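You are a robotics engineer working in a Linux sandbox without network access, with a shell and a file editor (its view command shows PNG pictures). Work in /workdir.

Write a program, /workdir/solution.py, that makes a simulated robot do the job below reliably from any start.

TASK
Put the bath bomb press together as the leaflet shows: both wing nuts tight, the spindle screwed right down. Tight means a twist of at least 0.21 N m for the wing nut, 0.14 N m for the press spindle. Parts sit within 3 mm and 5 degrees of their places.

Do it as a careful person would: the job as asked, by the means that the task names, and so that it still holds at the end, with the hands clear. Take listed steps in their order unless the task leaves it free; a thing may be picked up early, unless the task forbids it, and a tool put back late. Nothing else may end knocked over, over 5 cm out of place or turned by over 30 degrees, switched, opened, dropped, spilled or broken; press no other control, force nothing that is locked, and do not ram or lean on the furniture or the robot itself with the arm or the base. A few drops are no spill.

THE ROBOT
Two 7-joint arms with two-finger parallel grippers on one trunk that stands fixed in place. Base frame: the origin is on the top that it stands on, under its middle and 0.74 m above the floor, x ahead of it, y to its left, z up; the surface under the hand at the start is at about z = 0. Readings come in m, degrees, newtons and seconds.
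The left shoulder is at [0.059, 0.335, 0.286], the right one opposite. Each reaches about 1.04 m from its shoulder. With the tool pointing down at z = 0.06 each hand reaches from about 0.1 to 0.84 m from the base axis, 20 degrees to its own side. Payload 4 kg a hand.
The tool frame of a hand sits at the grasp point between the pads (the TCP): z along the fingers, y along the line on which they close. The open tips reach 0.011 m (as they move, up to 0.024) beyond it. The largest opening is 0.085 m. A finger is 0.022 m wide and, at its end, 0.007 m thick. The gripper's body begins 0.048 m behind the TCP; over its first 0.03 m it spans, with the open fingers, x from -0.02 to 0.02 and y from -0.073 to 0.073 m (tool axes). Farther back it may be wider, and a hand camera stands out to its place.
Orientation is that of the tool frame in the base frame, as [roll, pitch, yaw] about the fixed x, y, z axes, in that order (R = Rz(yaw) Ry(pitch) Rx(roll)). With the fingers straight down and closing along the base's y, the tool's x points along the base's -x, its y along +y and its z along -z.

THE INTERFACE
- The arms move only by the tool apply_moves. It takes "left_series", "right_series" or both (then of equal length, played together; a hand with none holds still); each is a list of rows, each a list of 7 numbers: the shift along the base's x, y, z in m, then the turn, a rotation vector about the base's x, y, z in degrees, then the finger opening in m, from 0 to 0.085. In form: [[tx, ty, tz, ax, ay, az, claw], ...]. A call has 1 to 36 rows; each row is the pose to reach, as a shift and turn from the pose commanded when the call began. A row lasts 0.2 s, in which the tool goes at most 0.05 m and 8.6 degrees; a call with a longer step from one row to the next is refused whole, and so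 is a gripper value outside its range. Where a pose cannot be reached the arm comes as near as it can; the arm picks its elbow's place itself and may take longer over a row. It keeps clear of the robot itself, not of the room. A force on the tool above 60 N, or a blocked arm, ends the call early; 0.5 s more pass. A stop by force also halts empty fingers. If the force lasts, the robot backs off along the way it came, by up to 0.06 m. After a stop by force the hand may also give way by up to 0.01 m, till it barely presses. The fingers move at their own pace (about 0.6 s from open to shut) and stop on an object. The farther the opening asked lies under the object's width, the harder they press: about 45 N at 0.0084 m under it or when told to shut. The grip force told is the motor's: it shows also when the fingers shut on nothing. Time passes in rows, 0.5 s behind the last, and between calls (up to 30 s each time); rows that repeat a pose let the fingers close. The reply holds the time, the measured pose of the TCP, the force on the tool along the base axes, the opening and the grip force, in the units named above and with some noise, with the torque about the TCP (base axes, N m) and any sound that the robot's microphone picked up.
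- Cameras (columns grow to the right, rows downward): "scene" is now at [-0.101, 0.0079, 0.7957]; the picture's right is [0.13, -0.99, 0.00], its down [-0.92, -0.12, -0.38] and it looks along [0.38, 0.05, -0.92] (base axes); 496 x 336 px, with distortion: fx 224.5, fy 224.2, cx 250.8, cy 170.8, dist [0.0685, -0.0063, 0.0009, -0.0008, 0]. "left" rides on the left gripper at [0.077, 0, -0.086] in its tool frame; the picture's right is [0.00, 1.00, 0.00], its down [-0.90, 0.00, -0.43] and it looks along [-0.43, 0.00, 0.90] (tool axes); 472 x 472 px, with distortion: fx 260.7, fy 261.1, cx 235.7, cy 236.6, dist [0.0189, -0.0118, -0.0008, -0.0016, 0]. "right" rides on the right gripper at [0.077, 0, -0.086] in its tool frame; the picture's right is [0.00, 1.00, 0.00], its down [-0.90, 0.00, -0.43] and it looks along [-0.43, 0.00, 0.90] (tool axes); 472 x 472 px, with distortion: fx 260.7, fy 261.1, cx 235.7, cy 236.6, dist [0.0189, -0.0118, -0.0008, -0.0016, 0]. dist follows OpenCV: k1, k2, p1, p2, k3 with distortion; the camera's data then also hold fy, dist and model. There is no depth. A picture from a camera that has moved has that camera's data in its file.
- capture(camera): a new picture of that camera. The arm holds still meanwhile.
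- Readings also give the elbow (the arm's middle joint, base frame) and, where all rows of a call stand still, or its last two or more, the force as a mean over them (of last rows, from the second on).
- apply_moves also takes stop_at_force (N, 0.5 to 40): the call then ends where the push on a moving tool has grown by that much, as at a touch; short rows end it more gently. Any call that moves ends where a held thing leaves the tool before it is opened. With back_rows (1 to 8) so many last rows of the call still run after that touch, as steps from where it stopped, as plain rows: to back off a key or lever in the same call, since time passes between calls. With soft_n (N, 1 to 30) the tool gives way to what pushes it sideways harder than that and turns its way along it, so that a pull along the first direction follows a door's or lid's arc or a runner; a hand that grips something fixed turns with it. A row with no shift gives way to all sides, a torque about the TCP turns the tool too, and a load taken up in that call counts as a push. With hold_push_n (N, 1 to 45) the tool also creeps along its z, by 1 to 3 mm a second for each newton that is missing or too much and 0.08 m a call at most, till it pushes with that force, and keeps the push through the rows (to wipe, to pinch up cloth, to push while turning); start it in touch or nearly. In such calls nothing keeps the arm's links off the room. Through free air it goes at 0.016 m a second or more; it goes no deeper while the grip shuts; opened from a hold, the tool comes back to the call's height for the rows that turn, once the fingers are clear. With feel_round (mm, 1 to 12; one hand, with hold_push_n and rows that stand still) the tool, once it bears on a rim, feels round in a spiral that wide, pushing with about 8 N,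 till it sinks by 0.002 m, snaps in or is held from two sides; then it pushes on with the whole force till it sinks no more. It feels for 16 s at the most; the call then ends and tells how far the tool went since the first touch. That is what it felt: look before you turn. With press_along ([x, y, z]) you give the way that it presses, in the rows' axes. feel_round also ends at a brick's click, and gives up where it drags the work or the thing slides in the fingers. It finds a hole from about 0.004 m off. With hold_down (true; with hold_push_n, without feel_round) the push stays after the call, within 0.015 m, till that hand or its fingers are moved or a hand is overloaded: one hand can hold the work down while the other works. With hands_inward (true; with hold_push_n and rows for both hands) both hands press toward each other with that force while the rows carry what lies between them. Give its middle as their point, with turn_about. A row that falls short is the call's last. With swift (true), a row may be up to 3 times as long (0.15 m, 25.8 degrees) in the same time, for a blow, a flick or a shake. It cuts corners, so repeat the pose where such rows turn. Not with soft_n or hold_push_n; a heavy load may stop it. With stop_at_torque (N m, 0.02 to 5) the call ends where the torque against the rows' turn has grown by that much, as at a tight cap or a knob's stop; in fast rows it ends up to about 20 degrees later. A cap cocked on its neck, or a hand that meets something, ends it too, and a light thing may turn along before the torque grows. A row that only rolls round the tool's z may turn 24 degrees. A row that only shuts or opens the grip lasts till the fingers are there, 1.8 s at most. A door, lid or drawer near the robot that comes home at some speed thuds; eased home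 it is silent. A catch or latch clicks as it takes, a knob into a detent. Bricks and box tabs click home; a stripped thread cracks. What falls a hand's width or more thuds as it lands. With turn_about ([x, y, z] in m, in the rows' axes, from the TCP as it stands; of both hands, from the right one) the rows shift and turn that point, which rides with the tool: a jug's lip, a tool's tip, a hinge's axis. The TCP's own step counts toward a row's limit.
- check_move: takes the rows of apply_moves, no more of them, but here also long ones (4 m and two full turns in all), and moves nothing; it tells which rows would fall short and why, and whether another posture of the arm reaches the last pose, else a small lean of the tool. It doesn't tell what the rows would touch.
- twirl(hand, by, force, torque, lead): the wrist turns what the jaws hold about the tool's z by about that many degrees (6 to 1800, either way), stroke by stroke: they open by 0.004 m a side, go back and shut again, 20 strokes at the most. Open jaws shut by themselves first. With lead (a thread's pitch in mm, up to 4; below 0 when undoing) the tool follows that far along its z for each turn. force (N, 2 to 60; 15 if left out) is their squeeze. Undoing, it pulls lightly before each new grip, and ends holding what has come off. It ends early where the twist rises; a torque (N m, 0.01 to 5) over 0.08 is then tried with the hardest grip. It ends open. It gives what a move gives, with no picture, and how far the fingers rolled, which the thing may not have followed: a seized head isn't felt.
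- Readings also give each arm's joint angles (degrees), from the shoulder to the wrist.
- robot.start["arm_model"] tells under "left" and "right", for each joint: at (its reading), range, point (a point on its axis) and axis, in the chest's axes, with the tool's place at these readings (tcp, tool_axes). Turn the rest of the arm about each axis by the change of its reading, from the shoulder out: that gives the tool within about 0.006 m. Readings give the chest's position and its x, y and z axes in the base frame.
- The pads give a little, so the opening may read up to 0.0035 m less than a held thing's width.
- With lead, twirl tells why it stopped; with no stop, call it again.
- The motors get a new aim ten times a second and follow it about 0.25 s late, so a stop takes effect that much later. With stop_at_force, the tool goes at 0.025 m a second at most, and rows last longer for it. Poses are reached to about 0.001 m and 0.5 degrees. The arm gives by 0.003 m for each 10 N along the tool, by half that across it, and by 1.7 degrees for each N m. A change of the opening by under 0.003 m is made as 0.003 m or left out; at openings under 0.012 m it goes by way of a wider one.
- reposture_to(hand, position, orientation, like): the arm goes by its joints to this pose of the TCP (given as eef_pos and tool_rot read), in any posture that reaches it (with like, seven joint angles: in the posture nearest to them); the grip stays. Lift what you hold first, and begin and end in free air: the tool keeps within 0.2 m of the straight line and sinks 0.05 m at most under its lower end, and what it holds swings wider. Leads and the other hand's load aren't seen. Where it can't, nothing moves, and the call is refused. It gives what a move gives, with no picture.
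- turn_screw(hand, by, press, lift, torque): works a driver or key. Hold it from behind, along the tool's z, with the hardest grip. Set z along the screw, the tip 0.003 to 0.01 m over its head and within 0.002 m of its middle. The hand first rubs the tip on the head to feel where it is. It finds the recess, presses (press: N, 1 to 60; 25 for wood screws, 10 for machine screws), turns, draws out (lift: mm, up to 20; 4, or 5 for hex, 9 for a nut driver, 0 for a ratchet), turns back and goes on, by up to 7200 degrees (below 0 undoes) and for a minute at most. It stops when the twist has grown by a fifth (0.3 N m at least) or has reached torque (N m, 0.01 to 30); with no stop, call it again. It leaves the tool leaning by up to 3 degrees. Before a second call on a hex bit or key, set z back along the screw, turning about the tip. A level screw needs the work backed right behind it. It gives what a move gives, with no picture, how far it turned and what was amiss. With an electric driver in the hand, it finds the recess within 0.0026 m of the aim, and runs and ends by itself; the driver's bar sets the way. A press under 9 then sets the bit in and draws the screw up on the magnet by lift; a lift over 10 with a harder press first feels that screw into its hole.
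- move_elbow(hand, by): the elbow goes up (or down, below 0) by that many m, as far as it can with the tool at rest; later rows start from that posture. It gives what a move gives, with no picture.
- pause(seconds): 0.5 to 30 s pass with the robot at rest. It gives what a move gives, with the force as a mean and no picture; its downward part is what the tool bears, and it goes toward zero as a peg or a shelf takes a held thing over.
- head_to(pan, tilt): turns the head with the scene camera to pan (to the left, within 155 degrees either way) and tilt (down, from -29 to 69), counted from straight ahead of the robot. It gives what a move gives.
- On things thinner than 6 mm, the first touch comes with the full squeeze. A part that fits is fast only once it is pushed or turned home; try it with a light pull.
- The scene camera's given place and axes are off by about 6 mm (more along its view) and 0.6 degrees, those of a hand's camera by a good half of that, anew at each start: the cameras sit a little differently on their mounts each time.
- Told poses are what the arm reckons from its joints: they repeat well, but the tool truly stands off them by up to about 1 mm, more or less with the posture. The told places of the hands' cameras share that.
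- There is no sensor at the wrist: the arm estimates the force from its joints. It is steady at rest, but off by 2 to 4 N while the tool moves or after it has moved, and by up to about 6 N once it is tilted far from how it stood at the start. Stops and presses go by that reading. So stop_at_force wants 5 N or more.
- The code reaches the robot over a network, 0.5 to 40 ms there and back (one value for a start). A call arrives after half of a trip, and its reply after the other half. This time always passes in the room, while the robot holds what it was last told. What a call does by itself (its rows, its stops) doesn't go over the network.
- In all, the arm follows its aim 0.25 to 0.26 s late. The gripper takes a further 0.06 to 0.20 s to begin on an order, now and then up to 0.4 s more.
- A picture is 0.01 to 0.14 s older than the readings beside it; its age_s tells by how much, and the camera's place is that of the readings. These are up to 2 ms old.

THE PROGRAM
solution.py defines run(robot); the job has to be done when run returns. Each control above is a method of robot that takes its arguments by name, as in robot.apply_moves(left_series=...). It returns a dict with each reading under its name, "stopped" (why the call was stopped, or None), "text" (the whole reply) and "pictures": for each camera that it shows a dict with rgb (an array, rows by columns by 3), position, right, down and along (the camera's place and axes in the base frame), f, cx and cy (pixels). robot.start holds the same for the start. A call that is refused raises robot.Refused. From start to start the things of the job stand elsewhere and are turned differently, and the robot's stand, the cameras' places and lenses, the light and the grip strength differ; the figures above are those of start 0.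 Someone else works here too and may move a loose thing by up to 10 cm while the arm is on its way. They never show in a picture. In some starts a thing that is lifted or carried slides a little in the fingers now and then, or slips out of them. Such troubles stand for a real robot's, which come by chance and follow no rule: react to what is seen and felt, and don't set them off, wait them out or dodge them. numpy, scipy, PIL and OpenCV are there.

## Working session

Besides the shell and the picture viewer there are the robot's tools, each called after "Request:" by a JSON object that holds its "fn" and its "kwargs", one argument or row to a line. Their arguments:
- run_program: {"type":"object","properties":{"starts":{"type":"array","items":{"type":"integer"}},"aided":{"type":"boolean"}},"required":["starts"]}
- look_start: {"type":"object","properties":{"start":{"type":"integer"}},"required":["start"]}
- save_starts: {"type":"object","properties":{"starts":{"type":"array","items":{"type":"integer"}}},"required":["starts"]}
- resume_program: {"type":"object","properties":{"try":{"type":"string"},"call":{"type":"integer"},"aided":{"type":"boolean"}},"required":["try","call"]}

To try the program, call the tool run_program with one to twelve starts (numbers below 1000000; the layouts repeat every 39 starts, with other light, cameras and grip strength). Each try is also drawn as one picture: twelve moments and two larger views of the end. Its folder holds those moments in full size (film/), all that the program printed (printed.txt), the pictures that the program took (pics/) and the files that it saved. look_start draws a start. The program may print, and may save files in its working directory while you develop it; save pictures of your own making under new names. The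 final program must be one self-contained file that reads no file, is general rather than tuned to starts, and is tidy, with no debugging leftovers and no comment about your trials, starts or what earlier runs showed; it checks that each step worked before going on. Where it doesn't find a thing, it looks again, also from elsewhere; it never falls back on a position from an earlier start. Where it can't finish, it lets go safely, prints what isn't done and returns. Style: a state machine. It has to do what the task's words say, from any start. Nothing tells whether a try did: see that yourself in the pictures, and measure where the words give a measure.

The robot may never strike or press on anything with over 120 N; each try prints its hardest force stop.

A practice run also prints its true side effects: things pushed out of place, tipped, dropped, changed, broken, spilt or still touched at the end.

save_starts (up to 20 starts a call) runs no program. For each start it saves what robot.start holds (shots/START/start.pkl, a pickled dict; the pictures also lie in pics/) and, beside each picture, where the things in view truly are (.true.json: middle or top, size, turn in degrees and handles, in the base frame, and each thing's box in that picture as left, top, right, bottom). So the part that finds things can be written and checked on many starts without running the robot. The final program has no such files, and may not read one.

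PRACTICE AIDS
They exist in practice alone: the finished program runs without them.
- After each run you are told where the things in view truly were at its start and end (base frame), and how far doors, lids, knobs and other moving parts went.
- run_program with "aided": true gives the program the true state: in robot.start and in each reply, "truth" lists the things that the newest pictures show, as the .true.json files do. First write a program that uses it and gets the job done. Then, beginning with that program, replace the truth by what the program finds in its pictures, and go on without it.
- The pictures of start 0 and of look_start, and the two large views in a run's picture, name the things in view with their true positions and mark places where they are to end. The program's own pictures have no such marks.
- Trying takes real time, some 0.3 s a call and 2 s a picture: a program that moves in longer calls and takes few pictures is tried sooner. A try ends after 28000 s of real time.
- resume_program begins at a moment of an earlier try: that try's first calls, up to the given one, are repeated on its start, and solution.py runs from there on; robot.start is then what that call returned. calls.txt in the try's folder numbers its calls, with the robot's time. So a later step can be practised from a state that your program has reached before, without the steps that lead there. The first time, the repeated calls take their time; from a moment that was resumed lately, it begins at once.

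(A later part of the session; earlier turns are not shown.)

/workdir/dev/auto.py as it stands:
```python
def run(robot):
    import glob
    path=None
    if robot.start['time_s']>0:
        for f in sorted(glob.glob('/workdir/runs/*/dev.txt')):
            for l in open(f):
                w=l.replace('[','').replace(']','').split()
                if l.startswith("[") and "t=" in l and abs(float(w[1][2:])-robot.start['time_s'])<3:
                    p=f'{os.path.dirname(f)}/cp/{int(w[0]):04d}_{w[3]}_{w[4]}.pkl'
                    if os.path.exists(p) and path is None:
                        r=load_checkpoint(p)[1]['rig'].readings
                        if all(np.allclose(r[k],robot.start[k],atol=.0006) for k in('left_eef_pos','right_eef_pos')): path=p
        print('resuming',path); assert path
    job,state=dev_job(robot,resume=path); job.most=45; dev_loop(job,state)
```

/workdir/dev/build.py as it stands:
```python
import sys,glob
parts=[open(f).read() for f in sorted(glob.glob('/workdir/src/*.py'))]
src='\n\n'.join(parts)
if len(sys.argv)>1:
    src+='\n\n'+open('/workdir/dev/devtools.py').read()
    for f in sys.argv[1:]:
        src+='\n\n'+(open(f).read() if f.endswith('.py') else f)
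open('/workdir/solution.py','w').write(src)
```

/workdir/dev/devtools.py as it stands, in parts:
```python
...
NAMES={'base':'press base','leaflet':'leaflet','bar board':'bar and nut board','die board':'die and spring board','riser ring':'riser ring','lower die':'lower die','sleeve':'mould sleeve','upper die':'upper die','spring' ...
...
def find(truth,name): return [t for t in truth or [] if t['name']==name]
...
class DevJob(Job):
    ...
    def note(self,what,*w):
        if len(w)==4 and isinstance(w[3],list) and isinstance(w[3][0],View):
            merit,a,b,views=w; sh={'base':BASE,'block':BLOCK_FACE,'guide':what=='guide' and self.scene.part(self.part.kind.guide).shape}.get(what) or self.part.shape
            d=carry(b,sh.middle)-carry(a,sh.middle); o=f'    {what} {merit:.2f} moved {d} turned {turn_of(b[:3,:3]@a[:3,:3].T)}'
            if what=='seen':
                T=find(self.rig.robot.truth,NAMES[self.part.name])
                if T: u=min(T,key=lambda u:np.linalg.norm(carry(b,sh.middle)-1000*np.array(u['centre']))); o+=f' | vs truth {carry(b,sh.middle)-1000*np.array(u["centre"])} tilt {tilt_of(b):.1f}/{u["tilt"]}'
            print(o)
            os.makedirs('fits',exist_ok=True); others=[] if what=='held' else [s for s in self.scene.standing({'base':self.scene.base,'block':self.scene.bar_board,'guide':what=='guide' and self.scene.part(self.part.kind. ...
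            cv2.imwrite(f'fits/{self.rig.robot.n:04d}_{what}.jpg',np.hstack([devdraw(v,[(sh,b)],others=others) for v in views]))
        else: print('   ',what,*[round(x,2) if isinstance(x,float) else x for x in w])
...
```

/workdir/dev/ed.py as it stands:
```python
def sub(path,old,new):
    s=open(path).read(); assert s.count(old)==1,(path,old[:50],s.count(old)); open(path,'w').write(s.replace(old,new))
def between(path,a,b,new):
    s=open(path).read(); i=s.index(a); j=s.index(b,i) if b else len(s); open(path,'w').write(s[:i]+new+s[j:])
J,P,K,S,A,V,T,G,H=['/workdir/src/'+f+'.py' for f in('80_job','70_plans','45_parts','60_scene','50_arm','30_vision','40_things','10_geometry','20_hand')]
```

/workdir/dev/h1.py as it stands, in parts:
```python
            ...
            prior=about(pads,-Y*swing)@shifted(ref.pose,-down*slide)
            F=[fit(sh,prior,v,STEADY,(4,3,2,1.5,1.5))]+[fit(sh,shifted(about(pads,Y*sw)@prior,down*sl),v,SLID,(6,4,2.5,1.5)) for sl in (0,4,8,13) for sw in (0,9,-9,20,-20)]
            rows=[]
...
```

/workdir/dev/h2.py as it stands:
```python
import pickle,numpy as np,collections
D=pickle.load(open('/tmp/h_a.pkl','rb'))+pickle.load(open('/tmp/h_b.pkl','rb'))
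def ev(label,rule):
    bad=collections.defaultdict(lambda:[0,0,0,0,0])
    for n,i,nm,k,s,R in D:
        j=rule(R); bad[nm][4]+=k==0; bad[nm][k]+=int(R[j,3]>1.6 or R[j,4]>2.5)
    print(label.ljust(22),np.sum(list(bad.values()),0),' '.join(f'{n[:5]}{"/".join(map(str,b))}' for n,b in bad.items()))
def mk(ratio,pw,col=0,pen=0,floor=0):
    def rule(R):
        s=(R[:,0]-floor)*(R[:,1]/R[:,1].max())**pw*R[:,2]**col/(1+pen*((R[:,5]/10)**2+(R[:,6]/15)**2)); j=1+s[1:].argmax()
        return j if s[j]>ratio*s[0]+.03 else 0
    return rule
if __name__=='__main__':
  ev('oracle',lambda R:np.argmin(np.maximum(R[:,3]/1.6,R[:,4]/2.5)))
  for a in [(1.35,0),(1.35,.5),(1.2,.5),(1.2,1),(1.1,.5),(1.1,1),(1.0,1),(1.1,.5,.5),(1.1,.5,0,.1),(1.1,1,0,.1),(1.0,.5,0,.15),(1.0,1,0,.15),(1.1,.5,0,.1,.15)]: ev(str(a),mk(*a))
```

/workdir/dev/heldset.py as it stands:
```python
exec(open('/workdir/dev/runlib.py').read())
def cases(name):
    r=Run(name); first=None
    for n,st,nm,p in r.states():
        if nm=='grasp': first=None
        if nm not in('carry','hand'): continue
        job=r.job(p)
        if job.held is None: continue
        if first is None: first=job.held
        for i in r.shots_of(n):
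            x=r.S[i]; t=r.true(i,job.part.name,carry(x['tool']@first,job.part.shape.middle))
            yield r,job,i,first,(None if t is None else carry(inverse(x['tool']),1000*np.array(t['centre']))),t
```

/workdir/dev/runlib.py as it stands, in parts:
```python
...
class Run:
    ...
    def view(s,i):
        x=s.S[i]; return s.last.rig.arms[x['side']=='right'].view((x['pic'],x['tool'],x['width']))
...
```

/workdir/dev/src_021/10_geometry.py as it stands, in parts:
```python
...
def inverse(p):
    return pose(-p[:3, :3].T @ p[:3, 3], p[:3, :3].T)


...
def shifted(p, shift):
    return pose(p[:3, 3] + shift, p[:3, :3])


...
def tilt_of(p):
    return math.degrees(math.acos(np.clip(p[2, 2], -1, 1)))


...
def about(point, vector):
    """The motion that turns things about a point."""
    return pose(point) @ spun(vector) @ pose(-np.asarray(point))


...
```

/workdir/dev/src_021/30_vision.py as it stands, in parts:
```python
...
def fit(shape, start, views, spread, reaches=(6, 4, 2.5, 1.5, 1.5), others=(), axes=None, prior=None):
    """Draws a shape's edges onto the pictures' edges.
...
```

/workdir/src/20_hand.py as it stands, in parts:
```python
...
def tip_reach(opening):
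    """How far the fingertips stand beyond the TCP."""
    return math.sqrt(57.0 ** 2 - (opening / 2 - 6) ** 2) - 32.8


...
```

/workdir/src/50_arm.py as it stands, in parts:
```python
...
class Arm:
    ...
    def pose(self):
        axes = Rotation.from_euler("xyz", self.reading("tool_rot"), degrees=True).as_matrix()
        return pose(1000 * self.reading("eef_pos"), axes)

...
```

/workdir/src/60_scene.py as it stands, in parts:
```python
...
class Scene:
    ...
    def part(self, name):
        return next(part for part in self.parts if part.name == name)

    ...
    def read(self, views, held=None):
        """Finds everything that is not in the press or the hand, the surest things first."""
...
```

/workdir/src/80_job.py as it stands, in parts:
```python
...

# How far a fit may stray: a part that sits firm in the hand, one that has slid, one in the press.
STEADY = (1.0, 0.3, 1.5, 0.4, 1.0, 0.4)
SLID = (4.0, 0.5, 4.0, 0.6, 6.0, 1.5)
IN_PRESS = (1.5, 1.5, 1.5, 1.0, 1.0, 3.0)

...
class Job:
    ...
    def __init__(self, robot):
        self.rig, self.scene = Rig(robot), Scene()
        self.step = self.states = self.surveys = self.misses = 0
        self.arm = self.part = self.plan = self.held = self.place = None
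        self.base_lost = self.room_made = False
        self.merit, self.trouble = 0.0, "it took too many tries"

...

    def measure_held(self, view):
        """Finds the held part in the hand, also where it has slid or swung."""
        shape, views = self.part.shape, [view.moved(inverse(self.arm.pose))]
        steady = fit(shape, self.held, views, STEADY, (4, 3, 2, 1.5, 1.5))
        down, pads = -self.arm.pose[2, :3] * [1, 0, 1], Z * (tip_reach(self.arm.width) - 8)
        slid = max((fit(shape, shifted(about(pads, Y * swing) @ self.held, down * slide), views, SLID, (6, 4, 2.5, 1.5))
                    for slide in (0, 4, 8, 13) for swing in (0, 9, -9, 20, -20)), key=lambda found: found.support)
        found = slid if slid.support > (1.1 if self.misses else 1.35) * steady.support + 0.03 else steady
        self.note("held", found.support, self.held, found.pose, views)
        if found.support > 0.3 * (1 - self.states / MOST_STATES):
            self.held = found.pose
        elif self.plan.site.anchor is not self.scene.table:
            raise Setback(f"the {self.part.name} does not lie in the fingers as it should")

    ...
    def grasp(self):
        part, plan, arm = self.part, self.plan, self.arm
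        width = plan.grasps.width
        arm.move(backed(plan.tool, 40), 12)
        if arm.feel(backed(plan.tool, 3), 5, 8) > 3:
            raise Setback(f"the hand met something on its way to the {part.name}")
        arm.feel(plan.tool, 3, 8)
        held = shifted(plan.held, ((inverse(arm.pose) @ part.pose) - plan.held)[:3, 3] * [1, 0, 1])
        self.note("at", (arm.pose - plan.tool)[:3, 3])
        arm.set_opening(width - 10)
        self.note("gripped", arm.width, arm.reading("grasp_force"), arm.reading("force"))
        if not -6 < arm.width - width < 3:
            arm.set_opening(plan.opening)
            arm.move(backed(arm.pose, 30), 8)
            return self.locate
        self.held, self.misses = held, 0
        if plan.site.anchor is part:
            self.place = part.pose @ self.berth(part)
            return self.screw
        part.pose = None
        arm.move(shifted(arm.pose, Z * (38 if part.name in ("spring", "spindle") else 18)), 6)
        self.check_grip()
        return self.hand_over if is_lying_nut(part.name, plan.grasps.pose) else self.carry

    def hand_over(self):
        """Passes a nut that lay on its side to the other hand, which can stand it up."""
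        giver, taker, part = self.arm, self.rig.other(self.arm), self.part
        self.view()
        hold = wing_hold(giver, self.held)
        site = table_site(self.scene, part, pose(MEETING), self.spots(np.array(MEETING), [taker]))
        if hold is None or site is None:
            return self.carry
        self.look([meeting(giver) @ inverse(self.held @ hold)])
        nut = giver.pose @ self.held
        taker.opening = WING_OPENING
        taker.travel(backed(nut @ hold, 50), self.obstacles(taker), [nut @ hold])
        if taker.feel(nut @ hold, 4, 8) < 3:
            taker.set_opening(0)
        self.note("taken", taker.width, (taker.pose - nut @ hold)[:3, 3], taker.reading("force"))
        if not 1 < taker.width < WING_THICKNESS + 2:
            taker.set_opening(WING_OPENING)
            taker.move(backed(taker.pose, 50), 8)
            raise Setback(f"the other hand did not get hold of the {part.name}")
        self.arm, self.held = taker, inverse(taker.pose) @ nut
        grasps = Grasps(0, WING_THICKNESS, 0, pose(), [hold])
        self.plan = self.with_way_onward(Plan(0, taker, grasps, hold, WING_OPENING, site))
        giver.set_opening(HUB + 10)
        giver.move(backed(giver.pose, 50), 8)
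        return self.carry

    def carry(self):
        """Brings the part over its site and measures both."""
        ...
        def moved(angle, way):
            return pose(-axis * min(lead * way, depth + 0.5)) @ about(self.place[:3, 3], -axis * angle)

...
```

```bash
cd /workdir; python3 - <<'E'
s=open('dev/h1.py').read()
s=s.replace("[fit(sh,shifted(about(pads,Y*sw)@prior,down*sl),v,SLID,(6,4,2.5,1.5)) for sl in (0,4,8,13) for sw in (0,9,-9,20,-20)]","[fit(sh,shifted(about(pads,Y*sw)@prior,down*sl),v,STEADY,(3,2,1.5)) for sw in (0,3,-3,6,-6,10,-10,15,-15) for sl in (0,3,6,9,12) if sl or sw]")
open('dev/h1.py','w').write(s)
E
time (python3 dev/h1.py /tmp/h_a.pkl 020_start1 020_start16 020_start2 022_start2 021_start10 & python3 dev/h1.py /tmp/h_b.pkl 021_start1 021_start16 021_start2 019_start13 019_start19 019_start17; wait) 2>&1 | tail -5
cat > /tmp/a.py <<'E'
exec(open('/workdir/dev/h2.py').read().split('if __name')[0])
SW=np.array([sw for sw in (0,3,-3,6,-6,10,-10,15,-15) for sl in (0,3,6,9,12)]); SL=np.array([sl for sw in range(9) for sl in (0,3,6,9,12)])
def mk(a,b,c,pw,col=0):
    def rule(R):
        s=R[:,0]*(R[:,1]/R[:,1].max())**pw*R[:,2]**col/(1+a*(SL>0)+b*(SW!=0)+c*np.abs(SW)); return s.argmax()
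    return rule
ev('oracle',lambda R:np.argmin(np.maximum(R[:,3]/1.6,R[:,4]/2.5)))
for a in [(.1,9,0,0),(.05,9,0,0),(.05,9,0,.5),(.1,.1,.01,0),(.1,.1,.01,.5),(.05,.1,.01,.5),(.05,.05,.01,.3),(.05,.05,.02,.3),(.05,.05,.01,.3,.5),(.02,.02,.005,.3)]: ev(str(a),mk(*a))
E
python3 /tmp/a.py
```

```text
oracle                 [  0   1   8   3 168] riser0/0/0/0/15 lower0/0/0/0/14 sleev0/0/0/0/14 upper0/0/0/0/14 sprin0/0/5/0/28 plate0/0/1/2/14 cross0/0/0/0/14 wing 0/0/0/0/32 spind0/1/2/1/23
(0.1, 9, 0, 0)         [  1  27 156 100 168] riser0/0/9/1/15 lower0/0/13/2/14 sleev0/0/14/11/14 upper0/1/14/10/14 sprin0/16/28/25/28 plate0/4/14/13/14 cross0/0/12/9/14 wing 1/1/29/10/32 spind0/5/23/19/23
(0.05, 9, 0, 0)        [  2  19 155  94 168] riser0/0/8/1/15 lower0/0/13/2/14 sleev0/0/14/11/14 upper0/0/14/10/14 sprin1/9/28/21/28 plate0/4/14/13/14 cross0/0/12/9/14 wing 1/1/29/8/32 spind0/5/23/19/23
(0.05, 9, 0, 0.5)      [  3  20 155  94 168] riser0/0/8/1/15 lower0/0/13/2/14 sleev0/0/14/11/14 upper0/0/14/10/14 sprin1/10/28/21/28 plate1/4/14/13/14 cross0/0/12/9/14 wing 1/1/29/9/32 spind0/5/23/18/23
(0.1, 0.1, 0.01, 0)    [  6  30  45  51 168] riser0/0/0/0/15 lower0/0/0/0/14 sleev0/0/0/0/14 upper0/1/1/1/14 sprin0/16/10/18/28 plate1/5/7/7/14 cross0/0/0/3/14 wing 2/1/16/9/32 spind3/7/11/13/23
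(0.1, 0.1, 0.01, 0.5)  [  4  26  48  48 168] riser0/0/0/0/15 lower0/0/0/0/14 sleev0/0/0/0/14 upper0/1/0/1/14 sprin0/13/10/15/28 plate0/4/9/8/14 cross0/0/0/3/14 wing 2/1/15/8/32 spind2/7/14/13/23
(0.05, 0.1, 0.01, 0.5) [  7  22  50  47 168] riser0/0/0/0/15 lower0/0/0/0/14 sleev0/0/0/0/14 upper0/0/0/1/14 sprin2/10/11/15/28 plate1/4/9/9/14 cross0/0/0/3/14 wing 2/1/16/7/32 spind2/7/14/12/23
(0.05, 0.05, 0.01, 0.3) [  9  23  43  41 168] riser0/0/0/0/15 lower0/0/0/0/14 sleev0/0/0/0/14 upper0/0/0/1/14 sprin3/9/11/13/28 plate1/5/7/7/14 cross0/0/0/2/14 wing 2/1/13/7/32 spind3/8/12/11/23
(0.05, 0.05, 0.02, 0.3) [  8  21  63  44 168] riser0/0/0/0/15 lower0/0/0/0/14 sleev0/0/0/0/14 upper0/0/2/1/14 sprin2/9/14/15/28 plate1/4/9/8/14 cross0/0/1/2/14 wing 2/1/21/6/32 spind3/7/16/12/23
(0.05, 0.05, 0.01, 0.3, 0.5) [  8  21  45  41 168] riser0/0/0/0/15 lower0/0/0/0/14 sleev0/0/0/0/14 upper0/0/0/1/14 sprin3/9/11/13/28 plate1/4/8/7/14 cross0/0/0/2/14 wing 1/0/13/7/32 spind3/8/13/11/23
(0.02, 0.02, 0.005, 0.3) [ 18  27  37  43 168] riser0/0/0/0/15 lower0/0/0/0/14 sleev0/0/0/0/14 upper0/1/0/1/14 sprin6/10/12/19/28 plate4/6/7/7/14 cross0/0/0/1/14 wing 2/2/7/4/32 spind6/8/11/11/23
real	2m20.266s
user	4m28.567s
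sys	0m1.299s
```

```bash
cd /workdir; cat > /tmp/e.py <<'E'
exec(open('/workdir/dev/ed.py').read())
between(J,"    def measure_held","        self.note(\"held\"",'''    def measure_held(self, view):
        """Finds the held part in the hand, also where it has slid or swung since it was gripped."""
        views = [view.moved(inverse(self.arm.pose))]
        down, pads = -self.arm.pose[2, :3] * [1, 0, 1], Z * (tip_reach(self.arm.width) - 8)
        starts = [(0.0, self.held)]
        for slide, swing in itertools.product((0, 3, 6, 9, 12, -3), (0, 3, -3, 6, -6, 10, -10, 15, -15, 21, -21)):
            doubt = 0.07 + 0.1 * (slide < 0) + 0.15 * (swing != 0) + abs(swing) / 100
            starts.append((doubt / (1 + self.misses), shifted(about(pads, Y * swing) @ self.gripped, down * slide)))
        fits = [(doubt, fit(self.part.shape, start, views, STEADY, (3, 2, 1.5, 1.5))) for doubt, start in starts]
        _, found = max(fits, key=lambda pair: pair[1].support * math.sqrt(pair[1].count) / (1 + pair[0]))
''')
sub(J,"SLID = (4.0, 0.5, 4.0, 0.6, 6.0, 1.5)\n","")
sub(J,"a part that sits firm in the hand, one that has slid, one in the press.","a part in the hand, one in the press.")
sub(J,"self.plan = self.held = self.place = None","self.plan = self.place = None\n        self.gripped = self.held = None  # the part's pose in the hand, at first and now")
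sub(J,"        self.held, self.misses = held, 0\n","        self.gripped, self.held, self.misses = held, held, 0\n")
sub(J,"        self.arm, self.held = taker, inverse(taker.pose) @ nut\n","        self.arm = taker\n        self.gripped = self.held = inverse(taker.pose) @ nut\n")
D='/workdir/dev/devtools.py'
sub(D,"            if what=='seen':\n","            if what=='held':\n                T=find(self.rig.robot.truth,NAMES[self.part.name]); w=carry(self.arm.pose@b,sh.middle)\n                if T: u=min(T,key=lambda u:np.linalg.norm(w-1000*np.array(u['centre']))); o+=f' | vs truth {w-1000*np.array(u[\"centre\"])} tilt {tilt_of(self.arm.pose@b):.1f}/{u[\"tilt\"]}'\n            if what=='seen':\n")
sub(D,"w=carry(self.arm.pose@b,sh.middle)\n                if T: u=min(T,key=lambda u:np.linalg.norm(w-1000*np.array(u['centre']))); o+=f' | vs truth {w-","m=carry(self.arm.pose@b,sh.middle)\n                if T: u=min(T,key=lambda u:np.linalg.norm(m-1000*np.array(u['centre']))); o+=f' | vs truth {m-")
E
python3 /tmp/e.py; python3 dev/build.py dev/auto.py
```

```text
(no output)
```

Request:
{"fn": "run_program", "kwargs": {
  "starts": [0,1,2,5,13,19],
  "aided": true
}}

```text
start 0: the program ran to its end; ended at 1319 s after 779 calls; force stops 0; side effects: none; picture: runs/024_start0/film.png
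truly, at the start (base frame, m): press base middle [0.265, 0.102, 0.085], turned 19.0 degrees; riser ring middle [0.291, 0.339, 0.015], turned 59.0 degrees; lower die middle [0.25, 0.457, 0.027], turned 96.0 degrees; mould sleeve middle [0.372, 0.287, 0.039], turned -89.0 degrees; upper die middle [0.432, 0.435, 0.028], turned 100.0 degrees; press platen middle [0.266, -0.181, 0.024], turned -97.0 degrees; cross bar middle [0.33, -0.188, 0.029], turned -97.0 degrees; return spring middle [0.37, 0.367, 0.059], turned -89.0 degrees; return spring middle [0.368, 0.442, 0.059], turned -89.0 degrees; press spindle middle [0.436, -0.291, 0.021], turned 153.0 degrees; wing nut middle [0.412, -0.035, 0.007], turned -96.0 degrees; wing nut middle [0.408, -0.109, 0.015], turned -112.0 degrees; leaflet middle [0.588, 0.098, 0.133], turned -99.0 degrees; bar and nut board middle [0.325, -0.188, 0.021], turned -97.0 degrees; die and spring board middle [0.325, 0.366, 0.018], turned -89.0 degrees
truly, at the end (base frame, m): press base middle [0.267, 0.102, 0.085], turned 19.0 degrees; riser ring middle [0.267, 0.102, 0.023], turned 34.0 degrees; mould sleeve middle [0.265, 0.103, 0.061], turned -131.0 degrees; upper die middle [0.265, 0.103, 0.092], turned 36.0 degrees; press platen middle [0.267, 0.102, 0.122], turned -162.0 degrees; cross bar middle [0.266, 0.102, 0.151], turned 18.0 degrees; return spring middle [0.201, 0.08, 0.067], turned -86.0 degrees; return spring middle [0.333, 0.124, 0.067], turned -83.0 degrees; press spindle middle [0.266, 0.102, 0.165], turned -102.0 degrees; wing nut middle [0.201, 0.08, 0.166], turned -83.0 degrees; wing nut middle [0.333, 0.124, 0.166], turned -173.0 degrees; die and spring board middle [0.325, 0.366, 0.018], turned -89.0 degrees

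start 1: the program ran to its end; ended at 1381 s after 789 calls; force stops 0; side effects: none; picture: runs/024_start1/film.png
truly, at the start (base frame, m): press base middle [0.186, 0.032, 0.085], turned 11.0 degrees; riser ring middle [0.169, 0.203, 0.015], turned -92.0 degrees; lower die middle [0.175, 0.363, 0.027], turned -92.0 degrees; mould sleeve middle [0.305, 0.214, 0.039], turned -38.0 degrees; upper die middle [0.186, 0.292, 0.032], turned 142.0 degrees; press platen middle [0.208, -0.275, 0.024], turned -65.0 degrees; cross bar middle [0.266, -0.247, 0.029], turned -65.0 degrees; return spring middle [0.265, 0.279, 0.059], turned -92.0 degrees; return spring middle [0.268, 0.354, 0.059], turned -92.0 degrees; press spindle middle [0.34, -0.257, 0.046], turned -146.0 degrees; wing nut middle [0.335, -0.084, 0.007], turned -164.0 degrees; wing nut middle [0.34, -0.174, 0.007], turned 153.0 degrees; leaflet middle [0.519, 0.018, 0.133], turned -87.0 degrees; bar and nut board middle [0.262, -0.249, 0.021], turned -65.0 degrees; die and spring board middle [0.22, 0.281, 0.018], turned -92.0 degrees
truly, at the end (base frame, m): press base middle [0.186, 0.032, 0.085], turned 11.0 degrees; riser ring middle [0.186, 0.032, 0.023], turned -52.0 degrees; mould sleeve middle [0.187, 0.032, 0.061], turned -68.0 degrees; upper die middle [0.187, 0.032, 0.092], turned 178.0 degrees; press platen middle [0.186, 0.033, 0.122], turned 11.0 degrees; cross bar middle [0.186, 0.032, 0.151], turned -168.0 degrees; return spring middle [0.117, 0.018, 0.067], turned -95.0 degrees; return spring middle [0.255, 0.045, 0.067], turned -95.0 degrees; press spindle middle [0.186, 0.032, 0.166], turned 87.0 degrees; wing nut middle [0.255, 0.046, 0.166], turned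 -31.0 degrees; wing nut middle [0.118, 0.018, 0.166], turned 93.0 degrees; die and spring board middle [0.22, 0.281, 0.018], turned -92.0 degrees; bar and nut board middle [0.262, -0.249, 0.021], turned -65.0 degrees

start 2: the program ran to its end; ended at 1053 s after 684 calls; force stops 0; side effects: none; picture: runs/024_start2/film.png
truly, at the start (base frame, m): press base middle [0.248, 0.138, 0.085], turned 2.0 degrees; riser ring middle [0.24, 0.306, 0.012], turned 105.0 degrees; lower die middle [0.405, 0.523, 0.024], turned 129.0 degrees; mould sleeve middle [0.444, 0.312, 0.035], turned 137.0 degrees; upper die middle [0.273, 0.406, 0.032], turned -78.0 degrees; press platen middle [0.208, -0.075, 0.024], turned -104.0 degrees; cross bar middle [0.271, -0.091, 0.029], turned -104.0 degrees; return spring middle [0.364, 0.426, 0.059], turned -78.0 degrees; press spindle middle [0.453, -0.141, 0.021], turned -2.0 degrees; wing nut middle [0.384, -0.038, 0.007], turned 107.0 degrees; wing nut middle [0.332, -0.086, 0.017], turned -104.0 degrees; bar and nut board middle [0.266, -0.09, 0.021], turned -104.0 degrees; leaflet middle [0.623, 0.117, 0.133], turned -90.0 degrees; die and spring board middle [0.32, 0.416, 0.018], turned -78.0 degrees
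truly, at the end (base frame, m): press base middle [0.248, 0.138, 0.085], turned 2.0 degrees; mould sleeve middle [0.249, 0.138, 0.061], turned 169.0 degrees; upper die middle [0.249, 0.138, 0.092], turned -109.0 degrees; press platen middle [0.208, -0.075, 0.024], turned -104.0 degrees; cross bar middle [0.271, -0.091, 0.029], turned -104.0 degrees; return spring middle [0.178, 0.135, 0.067], turned -84.0 degrees; return spring middle [0.336, 0.239, 0.01], turned 126.0 degrees; press spindle middle [0.453, -0.141, 0.021], turned -2.0 degrees; wing nut middle [0.384, -0.038, 0.007], turned 107.0 degrees; wing nut middle [0.332, -0.086, 0.017], turned -104.0 degrees; die and spring board middle [0.32, 0.416, 0.018], turned -78.0 degrees

start 5: the program ran to its end; ended at 1293 s after 763 calls; force stops 0; side effects: none; picture: runs/024_start5/film.png
truly, at the start (base frame, m): press base middle [0.253, 0.17, 0.085], turned 25.0 degrees; riser ring middle [0.16, 0.409, 0.015], turned -2.0 degrees; lower die middle [0.276, 0.542, 0.024], turned 102.0 degrees; mould sleeve middle [0.351, 0.337, 0.036], turned 60.0 degrees; upper die middle [0.238, 0.421, 0.032], turned 166.0 degrees; press platen middle [0.127, -0.118, 0.024], turned -83.0 degrees; cross bar middle [0.191, -0.11, 0.029], turned -83.0 degrees; return spring middle [0.294, 0.407, 0.059], turned -92.0 degrees; return spring middle [0.296, 0.482, 0.059], turned -92.0 degrees; press spindle middle [0.275, -0.196, 0.021], turned 120.0 degrees; wing nut middle [0.251, 0.017, 0.015], turned -11.0 degrees; wing nut middle [0.246, -0.083, 0.017], turned -83.0 degrees; leaflet middle [0.525, 0.067, 0.133], turned -92.0 degrees; bar and nut board middle [0.186, -0.111, 0.021], turned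 -83.0 degrees; die and spring board middle [0.249, 0.409, 0.018], turned -92.0 degrees
truly, at the end (base frame, m): press base middle [0.25, 0.17, 0.085], turned 21.0 degrees; riser ring middle [0.25, 0.17, 0.023], turned 32.0 degrees; mould sleeve middle [0.249, 0.17, 0.061], turned 41.0 degrees; upper die middle [0.248, 0.17, 0.092], turned 162.0 degrees; press platen middle [0.25, 0.17, 0.122], turned -159.0 degrees; cross bar middle [0.25, 0.17, 0.151], turned -159.0 degrees; return spring middle [0.184, 0.144, 0.067], turned -135.0 degrees; return spring middle [0.315, 0.195, 0.067], turned -104.0 degrees; press spindle middle [0.25, 0.17, 0.165], turned 66.0 degrees; wing nut middle [0.315, 0.195, 0.166], turned -134.0 degrees; wing nut middle [0.184, 0.144, 0.166], turned -47.0 degrees; die and spring board middle [0.249, 0.409, 0.018], turned -92.0 degrees

start 13: the program ran to its end; ended at 1668 s after 964 calls; force stops 0; side effects: none; picture: runs/024_start13/film.png
truly, at the start (base frame, m): press base middle [0.193, 0.157, 0.085], turned -24.0 degrees; riser ring middle [0.275, 0.328, 0.015], turned -98.0 degrees; lower die middle [0.259, 0.499, 0.027], turned -27.0 degrees; mould sleeve middle [0.26, 0.415, 0.039], turned 111.0 degrees; upper die middle [0.337, 0.487, 0.032], turned 105.0 degrees; press platen middle [0.228, -0.099, 0.024], turned -101.0 degrees; cross bar middle [0.292, -0.112, 0.029], turned -101.0 degrees; return spring middle [0.378, 0.394, 0.059], turned -98.0 degrees; return spring middle [0.388, 0.468, 0.059], turned -98.0 degrees; press spindle middle [0.368, -0.17, 0.021], turned 31.0 degrees; wing nut middle [0.349, -0.002, 0.015], turned 114.0 degrees; wing nut middle [0.37, -0.086, 0.015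], turned 19.0 degrees; bar and nut board middle [0.287, -0.111, 0.021], turned -101.0 degrees; leaflet middle [0.566, 0.255, 0.133], turned -90.0 degrees; die and spring board middle [0.333, 0.4, 0.018], turned -98.0 degrees
truly, at the end (base frame, m): press base middle [0.197, 0.154, 0.085], turned -26.0 degrees; riser ring middle [0.197, 0.154, 0.023], turned 8.0 degrees; mould sleeve middle [0.197, 0.154, 0.061], turned 34.0 degrees; upper die middle [0.198, 0.154, 0.092], turned 130.0 degrees; press platen middle [0.197, 0.154, 0.122], turned -26.0 degrees; cross bar middle [0.197, 0.154, 0.151], turned -26.0 degrees; return spring middle [0.259, 0.123, 0.067], turned -100.0 degrees; return spring middle [0.134, 0.185, 0.067], turned -129.0 degrees; press spindle middle [0.197, 0.154, 0.165], turned -101.0 degrees; wing nut middle [0.134, 0.184, 0.166], turned -160.0 degrees; wing nut middle [0.26, 0.123, 0.166], turned 142.0 degrees; die and spring board middle [0.333, 0.4, 0.018], turned -98.0 degrees

start 19: the program ran to its end; ended at 1257 s after 788 calls; force stops 0; side effects: none; picture: runs/024_start19/film.png
truly, at the start (base frame, m): press base middle [0.31, -0.027, 0.085], turned -40.0 degrees; riser ring middle [0.316, 0.181, 0.015], turned -73.0 degrees; lower die middle [0.286, 0.353, 0.027], turned -40.0 degrees; mould sleeve middle [0.431, 0.227, 0.039], turned 30.0 degrees; upper die middle [0.267, 0.255, 0.032], turned 145.0 degrees; press platen middle [0.182, -0.315, 0.024], turned -77.0 degrees; cross bar middle [0.246, -0.301, 0.029], turned -77.0 degrees; return spring middle [0.381, 0.285, 0.059], turned -73.0 degrees; return spring middle [0.359, 0.357, 0.059], turned -73.0 degrees; press spindle middle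 [0.352, -0.365, 0.028], turned -34.0 degrees; wing nut middle [0.325, -0.238, 0.007], turned -102.0 degrees; wing nut middle [0.393, -0.199, 0.007], turned 142.0 degrees; leaflet middle [0.602, -0.068, 0.133], turned -85.0 degrees; bar and nut board middle [0.241, -0.302, 0.021], turned -77.0 degrees; die and spring board middle [0.338, 0.272, 0.018], turned -73.0 degrees
truly, at the end (base frame, m): press base middle [0.31, -0.027, 0.085], turned -40.0 degrees; riser ring middle [0.309, -0.027, 0.023], turned -113.0 degrees; mould sleeve middle [0.31, -0.028, 0.061], turned -61.0 degrees; upper die middle [0.311, -0.029, 0.092], turned 147.0 degrees; press platen middle [0.182, -0.315, 0.024], turned -77.0 degrees; cross bar middle [0.246, -0.301, 0.029], turned -77.0 degrees; return spring middle [0.512, 0.38, 0.01], turned -16.0 degrees; return spring middle [0.364, -0.072, 0.067], turned -108.0 degrees; press spindle middle [0.352, -0.365, 0.028], turned -34.0 degrees; wing nut middle [0.325, -0.238, 0.007], turned -102.0 degrees; wing nut middle [0.393, -0.199, 0.007], turned 142.0 degrees; bar and nut board middle [0.241, -0.302, 0.021], turned -77.0 degrees; die and spring board middle [0.338, 0.271, 0.018], turned -73.0 degrees
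```

```bash
cd /workdir; cat dev/show.py; for k in 0 1 5 13; do echo "== $k"; grep -E 'SETBACK|stop |SOUND|DETOUR|REFUSED|CHECK|Not done' runs/024_start$k/dev.txt | cut -c1-150 | head -12; done
```

```text
import sys,re,glob
# show.py RUN [from_step to_step] [-v] : compact dev log
A=[a for a in sys.argv[1:] if a[0]!='-']; run=A[0]; lo=int(A[1]) if len(A)>1 else 0; hi=int(A[2]) if len(A)>2 else 99; V='-v' in sys.argv
for d in sorted(glob.glob(f'/workdir/runs/{run}*')):
    if '_start' in run and not d.endswith(run): continue
    print('==',d.split('/')[-1]); step=0; o=''
    for l in open(d+'/dev.txt'):
        m=re.match(r'\[(\d+) t=(\d+) cpu=(\d+)\] (\d+) (\w+) ?(.*)',l)
        if m:
            step=int(m[4])
            if lo<=step<=hi and m[5]!='choose':
                o+=(f'\n{step} {m[5][:3].upper()} {m[6]} [{m[1]} t{m[2]}]' if m[5] in('locate','survey') else f' |{m[5][:4]}{m[1]}')
        elif lo<=step<=hi and not l.startswith("    [('"):
            l=re.sub(r'\s+',' ',l.strip()).replace('[ ','[').replace(' ]',']')
            l=l.replace('; the commanded pose is now the measured one','').replace('the torque grew by the amount asked','TQ').replace('stopped in ','')
            l=re.sub(r' \((left|right) hand\)','',l)
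            if l.startswith('stroke') and not V: w=l.split(); o+=f' {float(w[1]):.0f}@{float(w[2]):.1f}'+(f'F{max(abs(float(x.strip("[]"))) for x in w[4:]):.0f}' if max(abs(float(x.strip("[]"))) for x in w[4:])>6 else ''); continue
            if l.startswith('twist'): t=float(l.split()[1]); o+=f'({t:.2f})' if abs(t)>.09 else ''; continue
            if l.endswith('TQ'): o+=' TQ'; continue
            l=re.sub(r'(-?\d+\.\d)\d+',r'\1',l) if not l.startswith(('seen','held','base','guide')) else l[:10]+re.sub(r'(-?\d+\.\d)\d+',r'\1',l[10:])
            if not V:
                if l.startswith('at '): continue
                if l.startswith(('base','guide','block','held')):
                    n=[abs(float(x)) for x in re.findall(r'-?\d+\.\d*',l[10:])]
                    if max(n)<2.5: l=l[:10].strip()
                if l.startswith('gripped'): l=' '.join(l.split()[:3])
                l=re.sub(r' turned \[.*?\]','',l) if not l.startswith('held') else l; l=re.sub(r'moved \[.*?\] \| ','',l)
            o+=' '+l.replace('moved ','').replace('vs truth ','e').replace('tilt ','t')[:150]
    print(o)
== 0
    stop 125 stopped in row 5 (left hand): the held thing left the tool; the commanded pose is now the measured one
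    SETBACK the left arm did not arrive
    CHECK 160 (row 7: joint 1 at its end ; short by 0.017 m and 9.0 degrees; another posture of the arm reaches the last p
    CHECK 161 (row 7: joint 1 at its end ; short by 0.011 m and 5.0 degrees; another posture of the arm reaches the last p
    CHECK 162 (row 8: joint 1 at its end ; short by 0.013 m and 6.0 degrees; another posture of the arm reaches the last p
    CHECK 163 (row 6: joint 1 at its end ; short by 0.005 m and 3.0 degrees; another posture of the arm reaches the last p
    CHECK 164 (row 8: joint 1 at its end ; short by 0.018 m and 8.0 degrees; another posture of the arm reaches the last p
    DETOUR
    stop 486 stopped in row 13 (right hand): the torque grew by the amount asked; the commanded pose is now the measured one
    stop 603 stopped in row 10 (left hand): the torque grew by the amount asked; the commanded pose is now the measured one
    stop 641 stopped in row 10 (left hand): the torque grew by the amount asked; the commanded pose is now the measured one
    stop 711 stopped in row 5 (right hand): the torque grew by the amount asked; the commanded pose is now the measured one
== 1
    SETBACK the right arm did not arrive
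    SETBACK the right arm did not arrive
    stop 224 stopped in row 2 (left hand): it sank and bears again, or is held from two sides; the commanded pose is now the measured one
    stop 527 stopped in row 13 (right hand): the torque grew by the amount asked; the commanded pose is now the measured one
    stop 545 stopped in row 5 (right hand): the torque grew by the amount asked; the commanded pose is now the measured one
    stop 549 stopped in row 3 (right hand): the torque grew by the amount asked; the commanded pose is now the measured one
    stop 553 stopped in row 3 (right hand): the torque grew by the amount asked; the commanded pose is now the measured one
    stop 557 stopped in row 2 (right hand): the torque grew by the amount asked; the commanded pose is now the measured one
    stop 655 stopped in row 17 (left hand): the torque grew by the amount asked; the commanded pose is now the measured one
    stop 672 stopped in row 6 (left hand): the torque grew by the amount asked; the commanded pose is now the measured one
    stop 684 stopped in row 10 (left hand): the torque grew by the amount asked; the commanded pose is now the measured one
    stop 688 stopped in row 2 (left hand): the torque grew by the amount asked; the commanded pose is now the measured one
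== 5
    stop 396 stopped in row 11 (left hand): the torque grew by the amount asked; the commanded pose is now the measured one
    stop 400 stopped in row 3 (left hand): the torque grew by the amount asked; the commanded pose is now the measured one
    stop 571 stopped in row 8 (left hand): the torque grew by the amount asked; the commanded pose is now the measured one
    stop 575 stopped in row 3 (left hand): the torque grew by the amount asked; the commanded pose is now the measured one
    stop 579 stopped in row 3 (left hand): the torque grew by the amount asked; the commanded pose is now the measured one
    SETBACK the spindle did not go home
    stop 688 stopped in row 2 (right hand): it sank and bears again, or is held from two sides; the commanded pose is now the measured one
== 13
    stop 389 stopped in row 17 (right hand): the torque grew by the amount asked; the commanded pose is now the measured one
    stop 401 stopped in row 24 (right hand): the torque grew by the amount asked; the commanded pose is now the measured one
    stop 409 stopped in row 14 (right hand): the torque grew by the amount asked; the commanded pose is now the measured one
    stop 417 stopped in row 12 (right hand): the torque grew by the amount asked; the commanded pose is now the measured one
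    stop 421 stopped in row 3 (right hand): the torque grew by the amount asked; the commanded pose is now the measured one
    stop 425 stopped in row 10 (right hand): the held thing left the tool; the commanded pose is now the measured one
    stop 447 stopped in row 3 (left hand): the held thing left the tool; the commanded pose is now the measured one
    SETBACK the wing nut is not in the fingers
    SETBACK the wing nut is not where it was
    SETBACK the wing nut is not where it was
    SETBACK the wing nut is not where it was
    CHECK 648 (row 7: joint 1 at its end ; short by 0.007 m and 3.0 degrees; another posture of the arm reaches the last p
```

```bash
cd /workdir; awk '/\] 5 choose/{f=1} f' runs/024_start2/dev.txt | cut -c1-170 | head -90
```

```text
[236 t=321 cpu=66] 5 choose spring
[236 t=321 cpu=66] 5 locate spring
    seen 0.61 moved [-1.75 -0.64  6.85] turned [-0.34  0.41 -0.01] | vs truth [ 0.4   0.06 -0.01] tilt 0.0/0
    plan left cost 5.3 w 20 lean 0 yaw 120 to base True
[243 t=330 cpu=67] 5 approach spring
    seen 0.60 moved [ 0.2  -0.76  0.01] turned [ 0.01  0.03 -0.  ] | vs truth [ 0.6 -0.7 -0. ] tilt 0.0/0
[246 t=332 cpu=68] 5 grasp spring
    at [-0.19 -0.11 -0.25]
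    gripped 19.2 18.4 [-0.6 -0.2  0.8]
[251 t=339 cpu=68] 5 carry spring
    stop 253 stopped in row 9 (left hand): the held thing left the tool; the commanded pose is now the measured one
    SETBACK the left arm did not arrive
[253 t=341 cpu=68] 5 recover spring
[255 t=344 cpu=68] 5 survey spring
    [('leafle', (624, 116, 130, 0)), ('base', (248, 138, 84, 0)), ('bar bo', (266, -90, 21, 0)), ('die bo', (320, 417, 18, 0)), ('riser ', (249, 138, 23, 0)), ('lower ', 
[295 t=382 cpu=94] 5 choose spring
[295 t=382 cpu=94] 5 locate spring
    seen 0.18 moved [23.27 32.48 -4.41] turned [   2.42   -0.66 -178.29] | vs truth [  65.66 -250.77  -50.12] tilt 89.0/0
    seen 0.42 moved [11.84 66.82  1.16] turned [  2.5    1.44 -88.1 ] | vs truth [  54.22 -216.43  -44.55] tilt 90.0/0
[309 t=426 cpu=101] 5 locate spring
    seen 0.55 moved [-0.11 -1.29 -1.97] turned [  -0.     -0.02 -179.9 ] | vs truth [  54.11 -217.72  -46.51] tilt 90.0/0
[317 t=442 cpu=103] 5 nudge spring
    SETBACK there is no way to take the spring
[317 t=442 cpu=103] 5 recover spring
[318 t=445 cpu=103] 5 survey spring
    [('leafle', (624, 116, 130, 0)), ('base', (247, 138, 84, 0)), ('bar bo', (266, -90, 21, 0)), ('die bo', (320, 415, 18, 0)), ('riser ', (248, 137, 23, 0)), ('lower ', 
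[362 t=493 cpu=129] 5 choose spring
[362 t=493 cpu=129] 5 locate spring
    seen 0.37 moved [ 5.07 27.79 -6.38] turned [-1.13  1.63 82.25] | vs truth [  47.91 -254.23  -52.59] tilt 90.0/0
[369 t=525 cpu=132] 5 locate spring
    seen 0.38 moved [-4.65 -4.2  -6.85] turned [-0.01  0.   -0.02] | vs truth [  43.25 -258.43  -59.43] tilt 90.0/0
[375 t=532 cpu=135] 5 nudge spring
    SETBACK there is no way to take the spring
[375 t=532 cpu=135] 5 recover spring
[376 t=536 cpu=135] 5 survey spring
    [('leafle', (624, 116, 130, 0)), ('base', (248, 138, 84, 0)), ('bar bo', (266, -90, 21, 0)), ('die bo', (324, 417, 18, 0)), ('riser ', (249, 138, 23, 0)), ('lower ', 
[410 t=574 cpu=160] 5 choose spring
[410 t=574 cpu=160] 5 locate spring
    seen 0.23 moved [ 3.06 14.04 -9.23] turned [  0.26   0.16 -90.46] | vs truth [  43.53 -276.6   -51.32] tilt 90.0/0
    seen 0.19 moved [ 26.37 104.26  -3.04] turned [  6.68  -1.75 177.93] | vs truth [  66.85 -186.38  -45.13] tilt 85.3/0
    SETBACK the spring is not where it was
[424 t=617 cpu=168] 5 recover spring
[425 t=623 cpu=168] 5 survey spring
    CHECK 442 (row 10: joint 1 at its end ; short by 0.008 m and 4.0 degrees; another posture of the arm reaches the last 
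    CHECK 443 (row 11: joint 1 at its end ; short by 0.015 m and 7.0 degrees; another posture of the arm reaches the last 
    CHECK 444 (row 12: joint 1 at its end ; short by 0.017 m and 7.0 degrees; another posture of the arm reaches the last 
    CHECK 445 (row 10: joint 1 at its end ; short by 0.011 m and 5.0 degrees; another posture of the arm reaches the last 
    CHECK 446 (row 11: joint 1 at its end ; short by 0.008 m and 4.0 degrees; another posture of the arm reaches the last 
    DETOUR
    [('leafle', (624, 116, 130, 0)), ('base', (248, 139, 84, 0)), ('bar bo', (266, -90, 21, 0)), ('die bo', (320, 417, 18, 0)), ('riser ', (249, 138, 23, 0)), ('lower ', 
[473 t=674 cpu=196] 5 choose spring
[473 t=674 cpu=196] 5 locate spring
    seen 0.35 moved [ 9.25 46.84 -4.88] turned [  2.24  -0.6  178.02] | vs truth [  51.36 -244.66  -44.65] tilt 84.7/0
[479 t=704 cpu=199] 5 locate spring
    seen 0.37 moved [-7.7  27.35  3.59] turned [-2.32  4.35 87.93] | vs truth [  43.66 -217.31  -41.06] tilt 80.2/0
[486 t=714 cpu=203] 5 locate spring
    seen 0.27 moved [  0.85 -57.1   -2.54] turned [ 3.2   1.75 92.97] | vs truth [  44.51 -274.41  -43.59] tilt 83.5/0
    seen 0.23 moved [ 8.01 -9.2  -9.37] turned [ 9.32 -2.69  3.6 ] | vs truth [  51.67 -226.5   -50.43] tilt 89.9/0
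[500 t=736 cpu=214] 5 nudge spring
    SETBACK there is no way to take the spring
[500 t=736 cpu=214] 5 recover spring
[501 t=745 cpu=214] 5 survey spring
    [('leafle', (624, 116, 130, 0)), ('base', (248, 138, 84, 0)), ('bar bo', (266, -90, 21, 0)), ('die bo', (320, 416, 18, 0)), ('riser ', (249, 138, 23, 0)), ('lower ', 
[544 t=790 cpu=233] 5 choose spring
[544 t=790 cpu=233] 5 locate spring
    seen 0.11 moved [13.11  2.98  9.3 ] turned [ -4.94   3.42 -31.98] | vs truth [212.14 -68.07  55.21] tilt 7.2/90
    seen 0.25 moved [ 22.07 -94.43  10.81] turned [-1.98 -1.02 91.99] | vs truth [379.09 -61.48  -0.28] tilt 3.2/0
[560 t=833 cpu=241] 5 locate spring
    CHECK 567 (row 2: joint 1 at its end ; short by 0.003 m and 3.0 degrees; another posture of the arm reaches the last p
    CHECK 568 (row 3: joint 1 at its end ; short by 0.005 m and 6.0 degrees; another posture of the arm reaches the last p
    CHECK 569 (row 4: joint 1 at its end ; short by 0.006 m and 7.0 degrees; another posture of the arm reaches the last p
    CHECK 570 (row 4: joint 1 at its end ; short by 0.03 m and 0.0 degrees; another posture of the arm reaches the last po
    CHECK 571 (row 4: joint 1 at its end ; short by 0.03 m and 0.0 degrees; another posture of the arm reaches the last po
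    SETBACK the left arm did not arrive
[572 t=855 cpu=242] 5 recover spring
[573 t=856 cpu=242] 5 survey spring
    [('leafle', (624, 116, 130, 0)), ('base', (248, 138, 84, 0)), ('bar bo', (266, -90, 21, 0)), ('die bo', (324, 417, 18, 0)), ('riser ', (249, 138, 23, 0)), ('lower ', 
[607 t=895 cpu=262] 5 choose spring
[607 t=895 cpu=262] 5 locate spring
    seen 0.40 moved [ 2.57  4.69 -4.55] turned [ 0.36  1.6  -2.88] | vs truth [  46.09 -275.37  -49.48] tilt 90.0/0
[613 t=919 cpu=265] 5 nudge spring
[623 t=942 cpu=266] 5 locate spring
    seen 0.21 moved [ 9.58 39.95  0.3 ] turned [ -2.86  -7.53 -13.04] | vs truth [  48.33 -276.76  -49.19] tilt 82.0/0
    seen 0.21 moved [ 6.7  43.67  3.19] turned [  0.01  -0.   179.24] | vs truth [  45.45 -273.04  -46.3 ] tilt 90.0/0
[640 t=969 cpu=274] 5 locate spring
    seen 0.35 moved [ 0.55 -2.6  -3.19] turned [-0.   -0.01  1.49] | vs truth [  46.   -275.63  -49.49] tilt 90.0/0
[648 t=986 cpu=277] 5 nudge spring
[657 t=1008 cpu=278] 5 locate spring
    seen 0.19 moved [15.06 43.29 11.64] turned [  14.27    6.14 -105.92] | vs truth [  53.81 -274.05  -37.85] tilt 76.6/0
    seen 0.46 moved [ 11.39 100.79  -0.9 ] turned [ 0.   -0.   89.31] | vs truth [  50.14 -216.55  -50.38] tilt 90.0/0
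```

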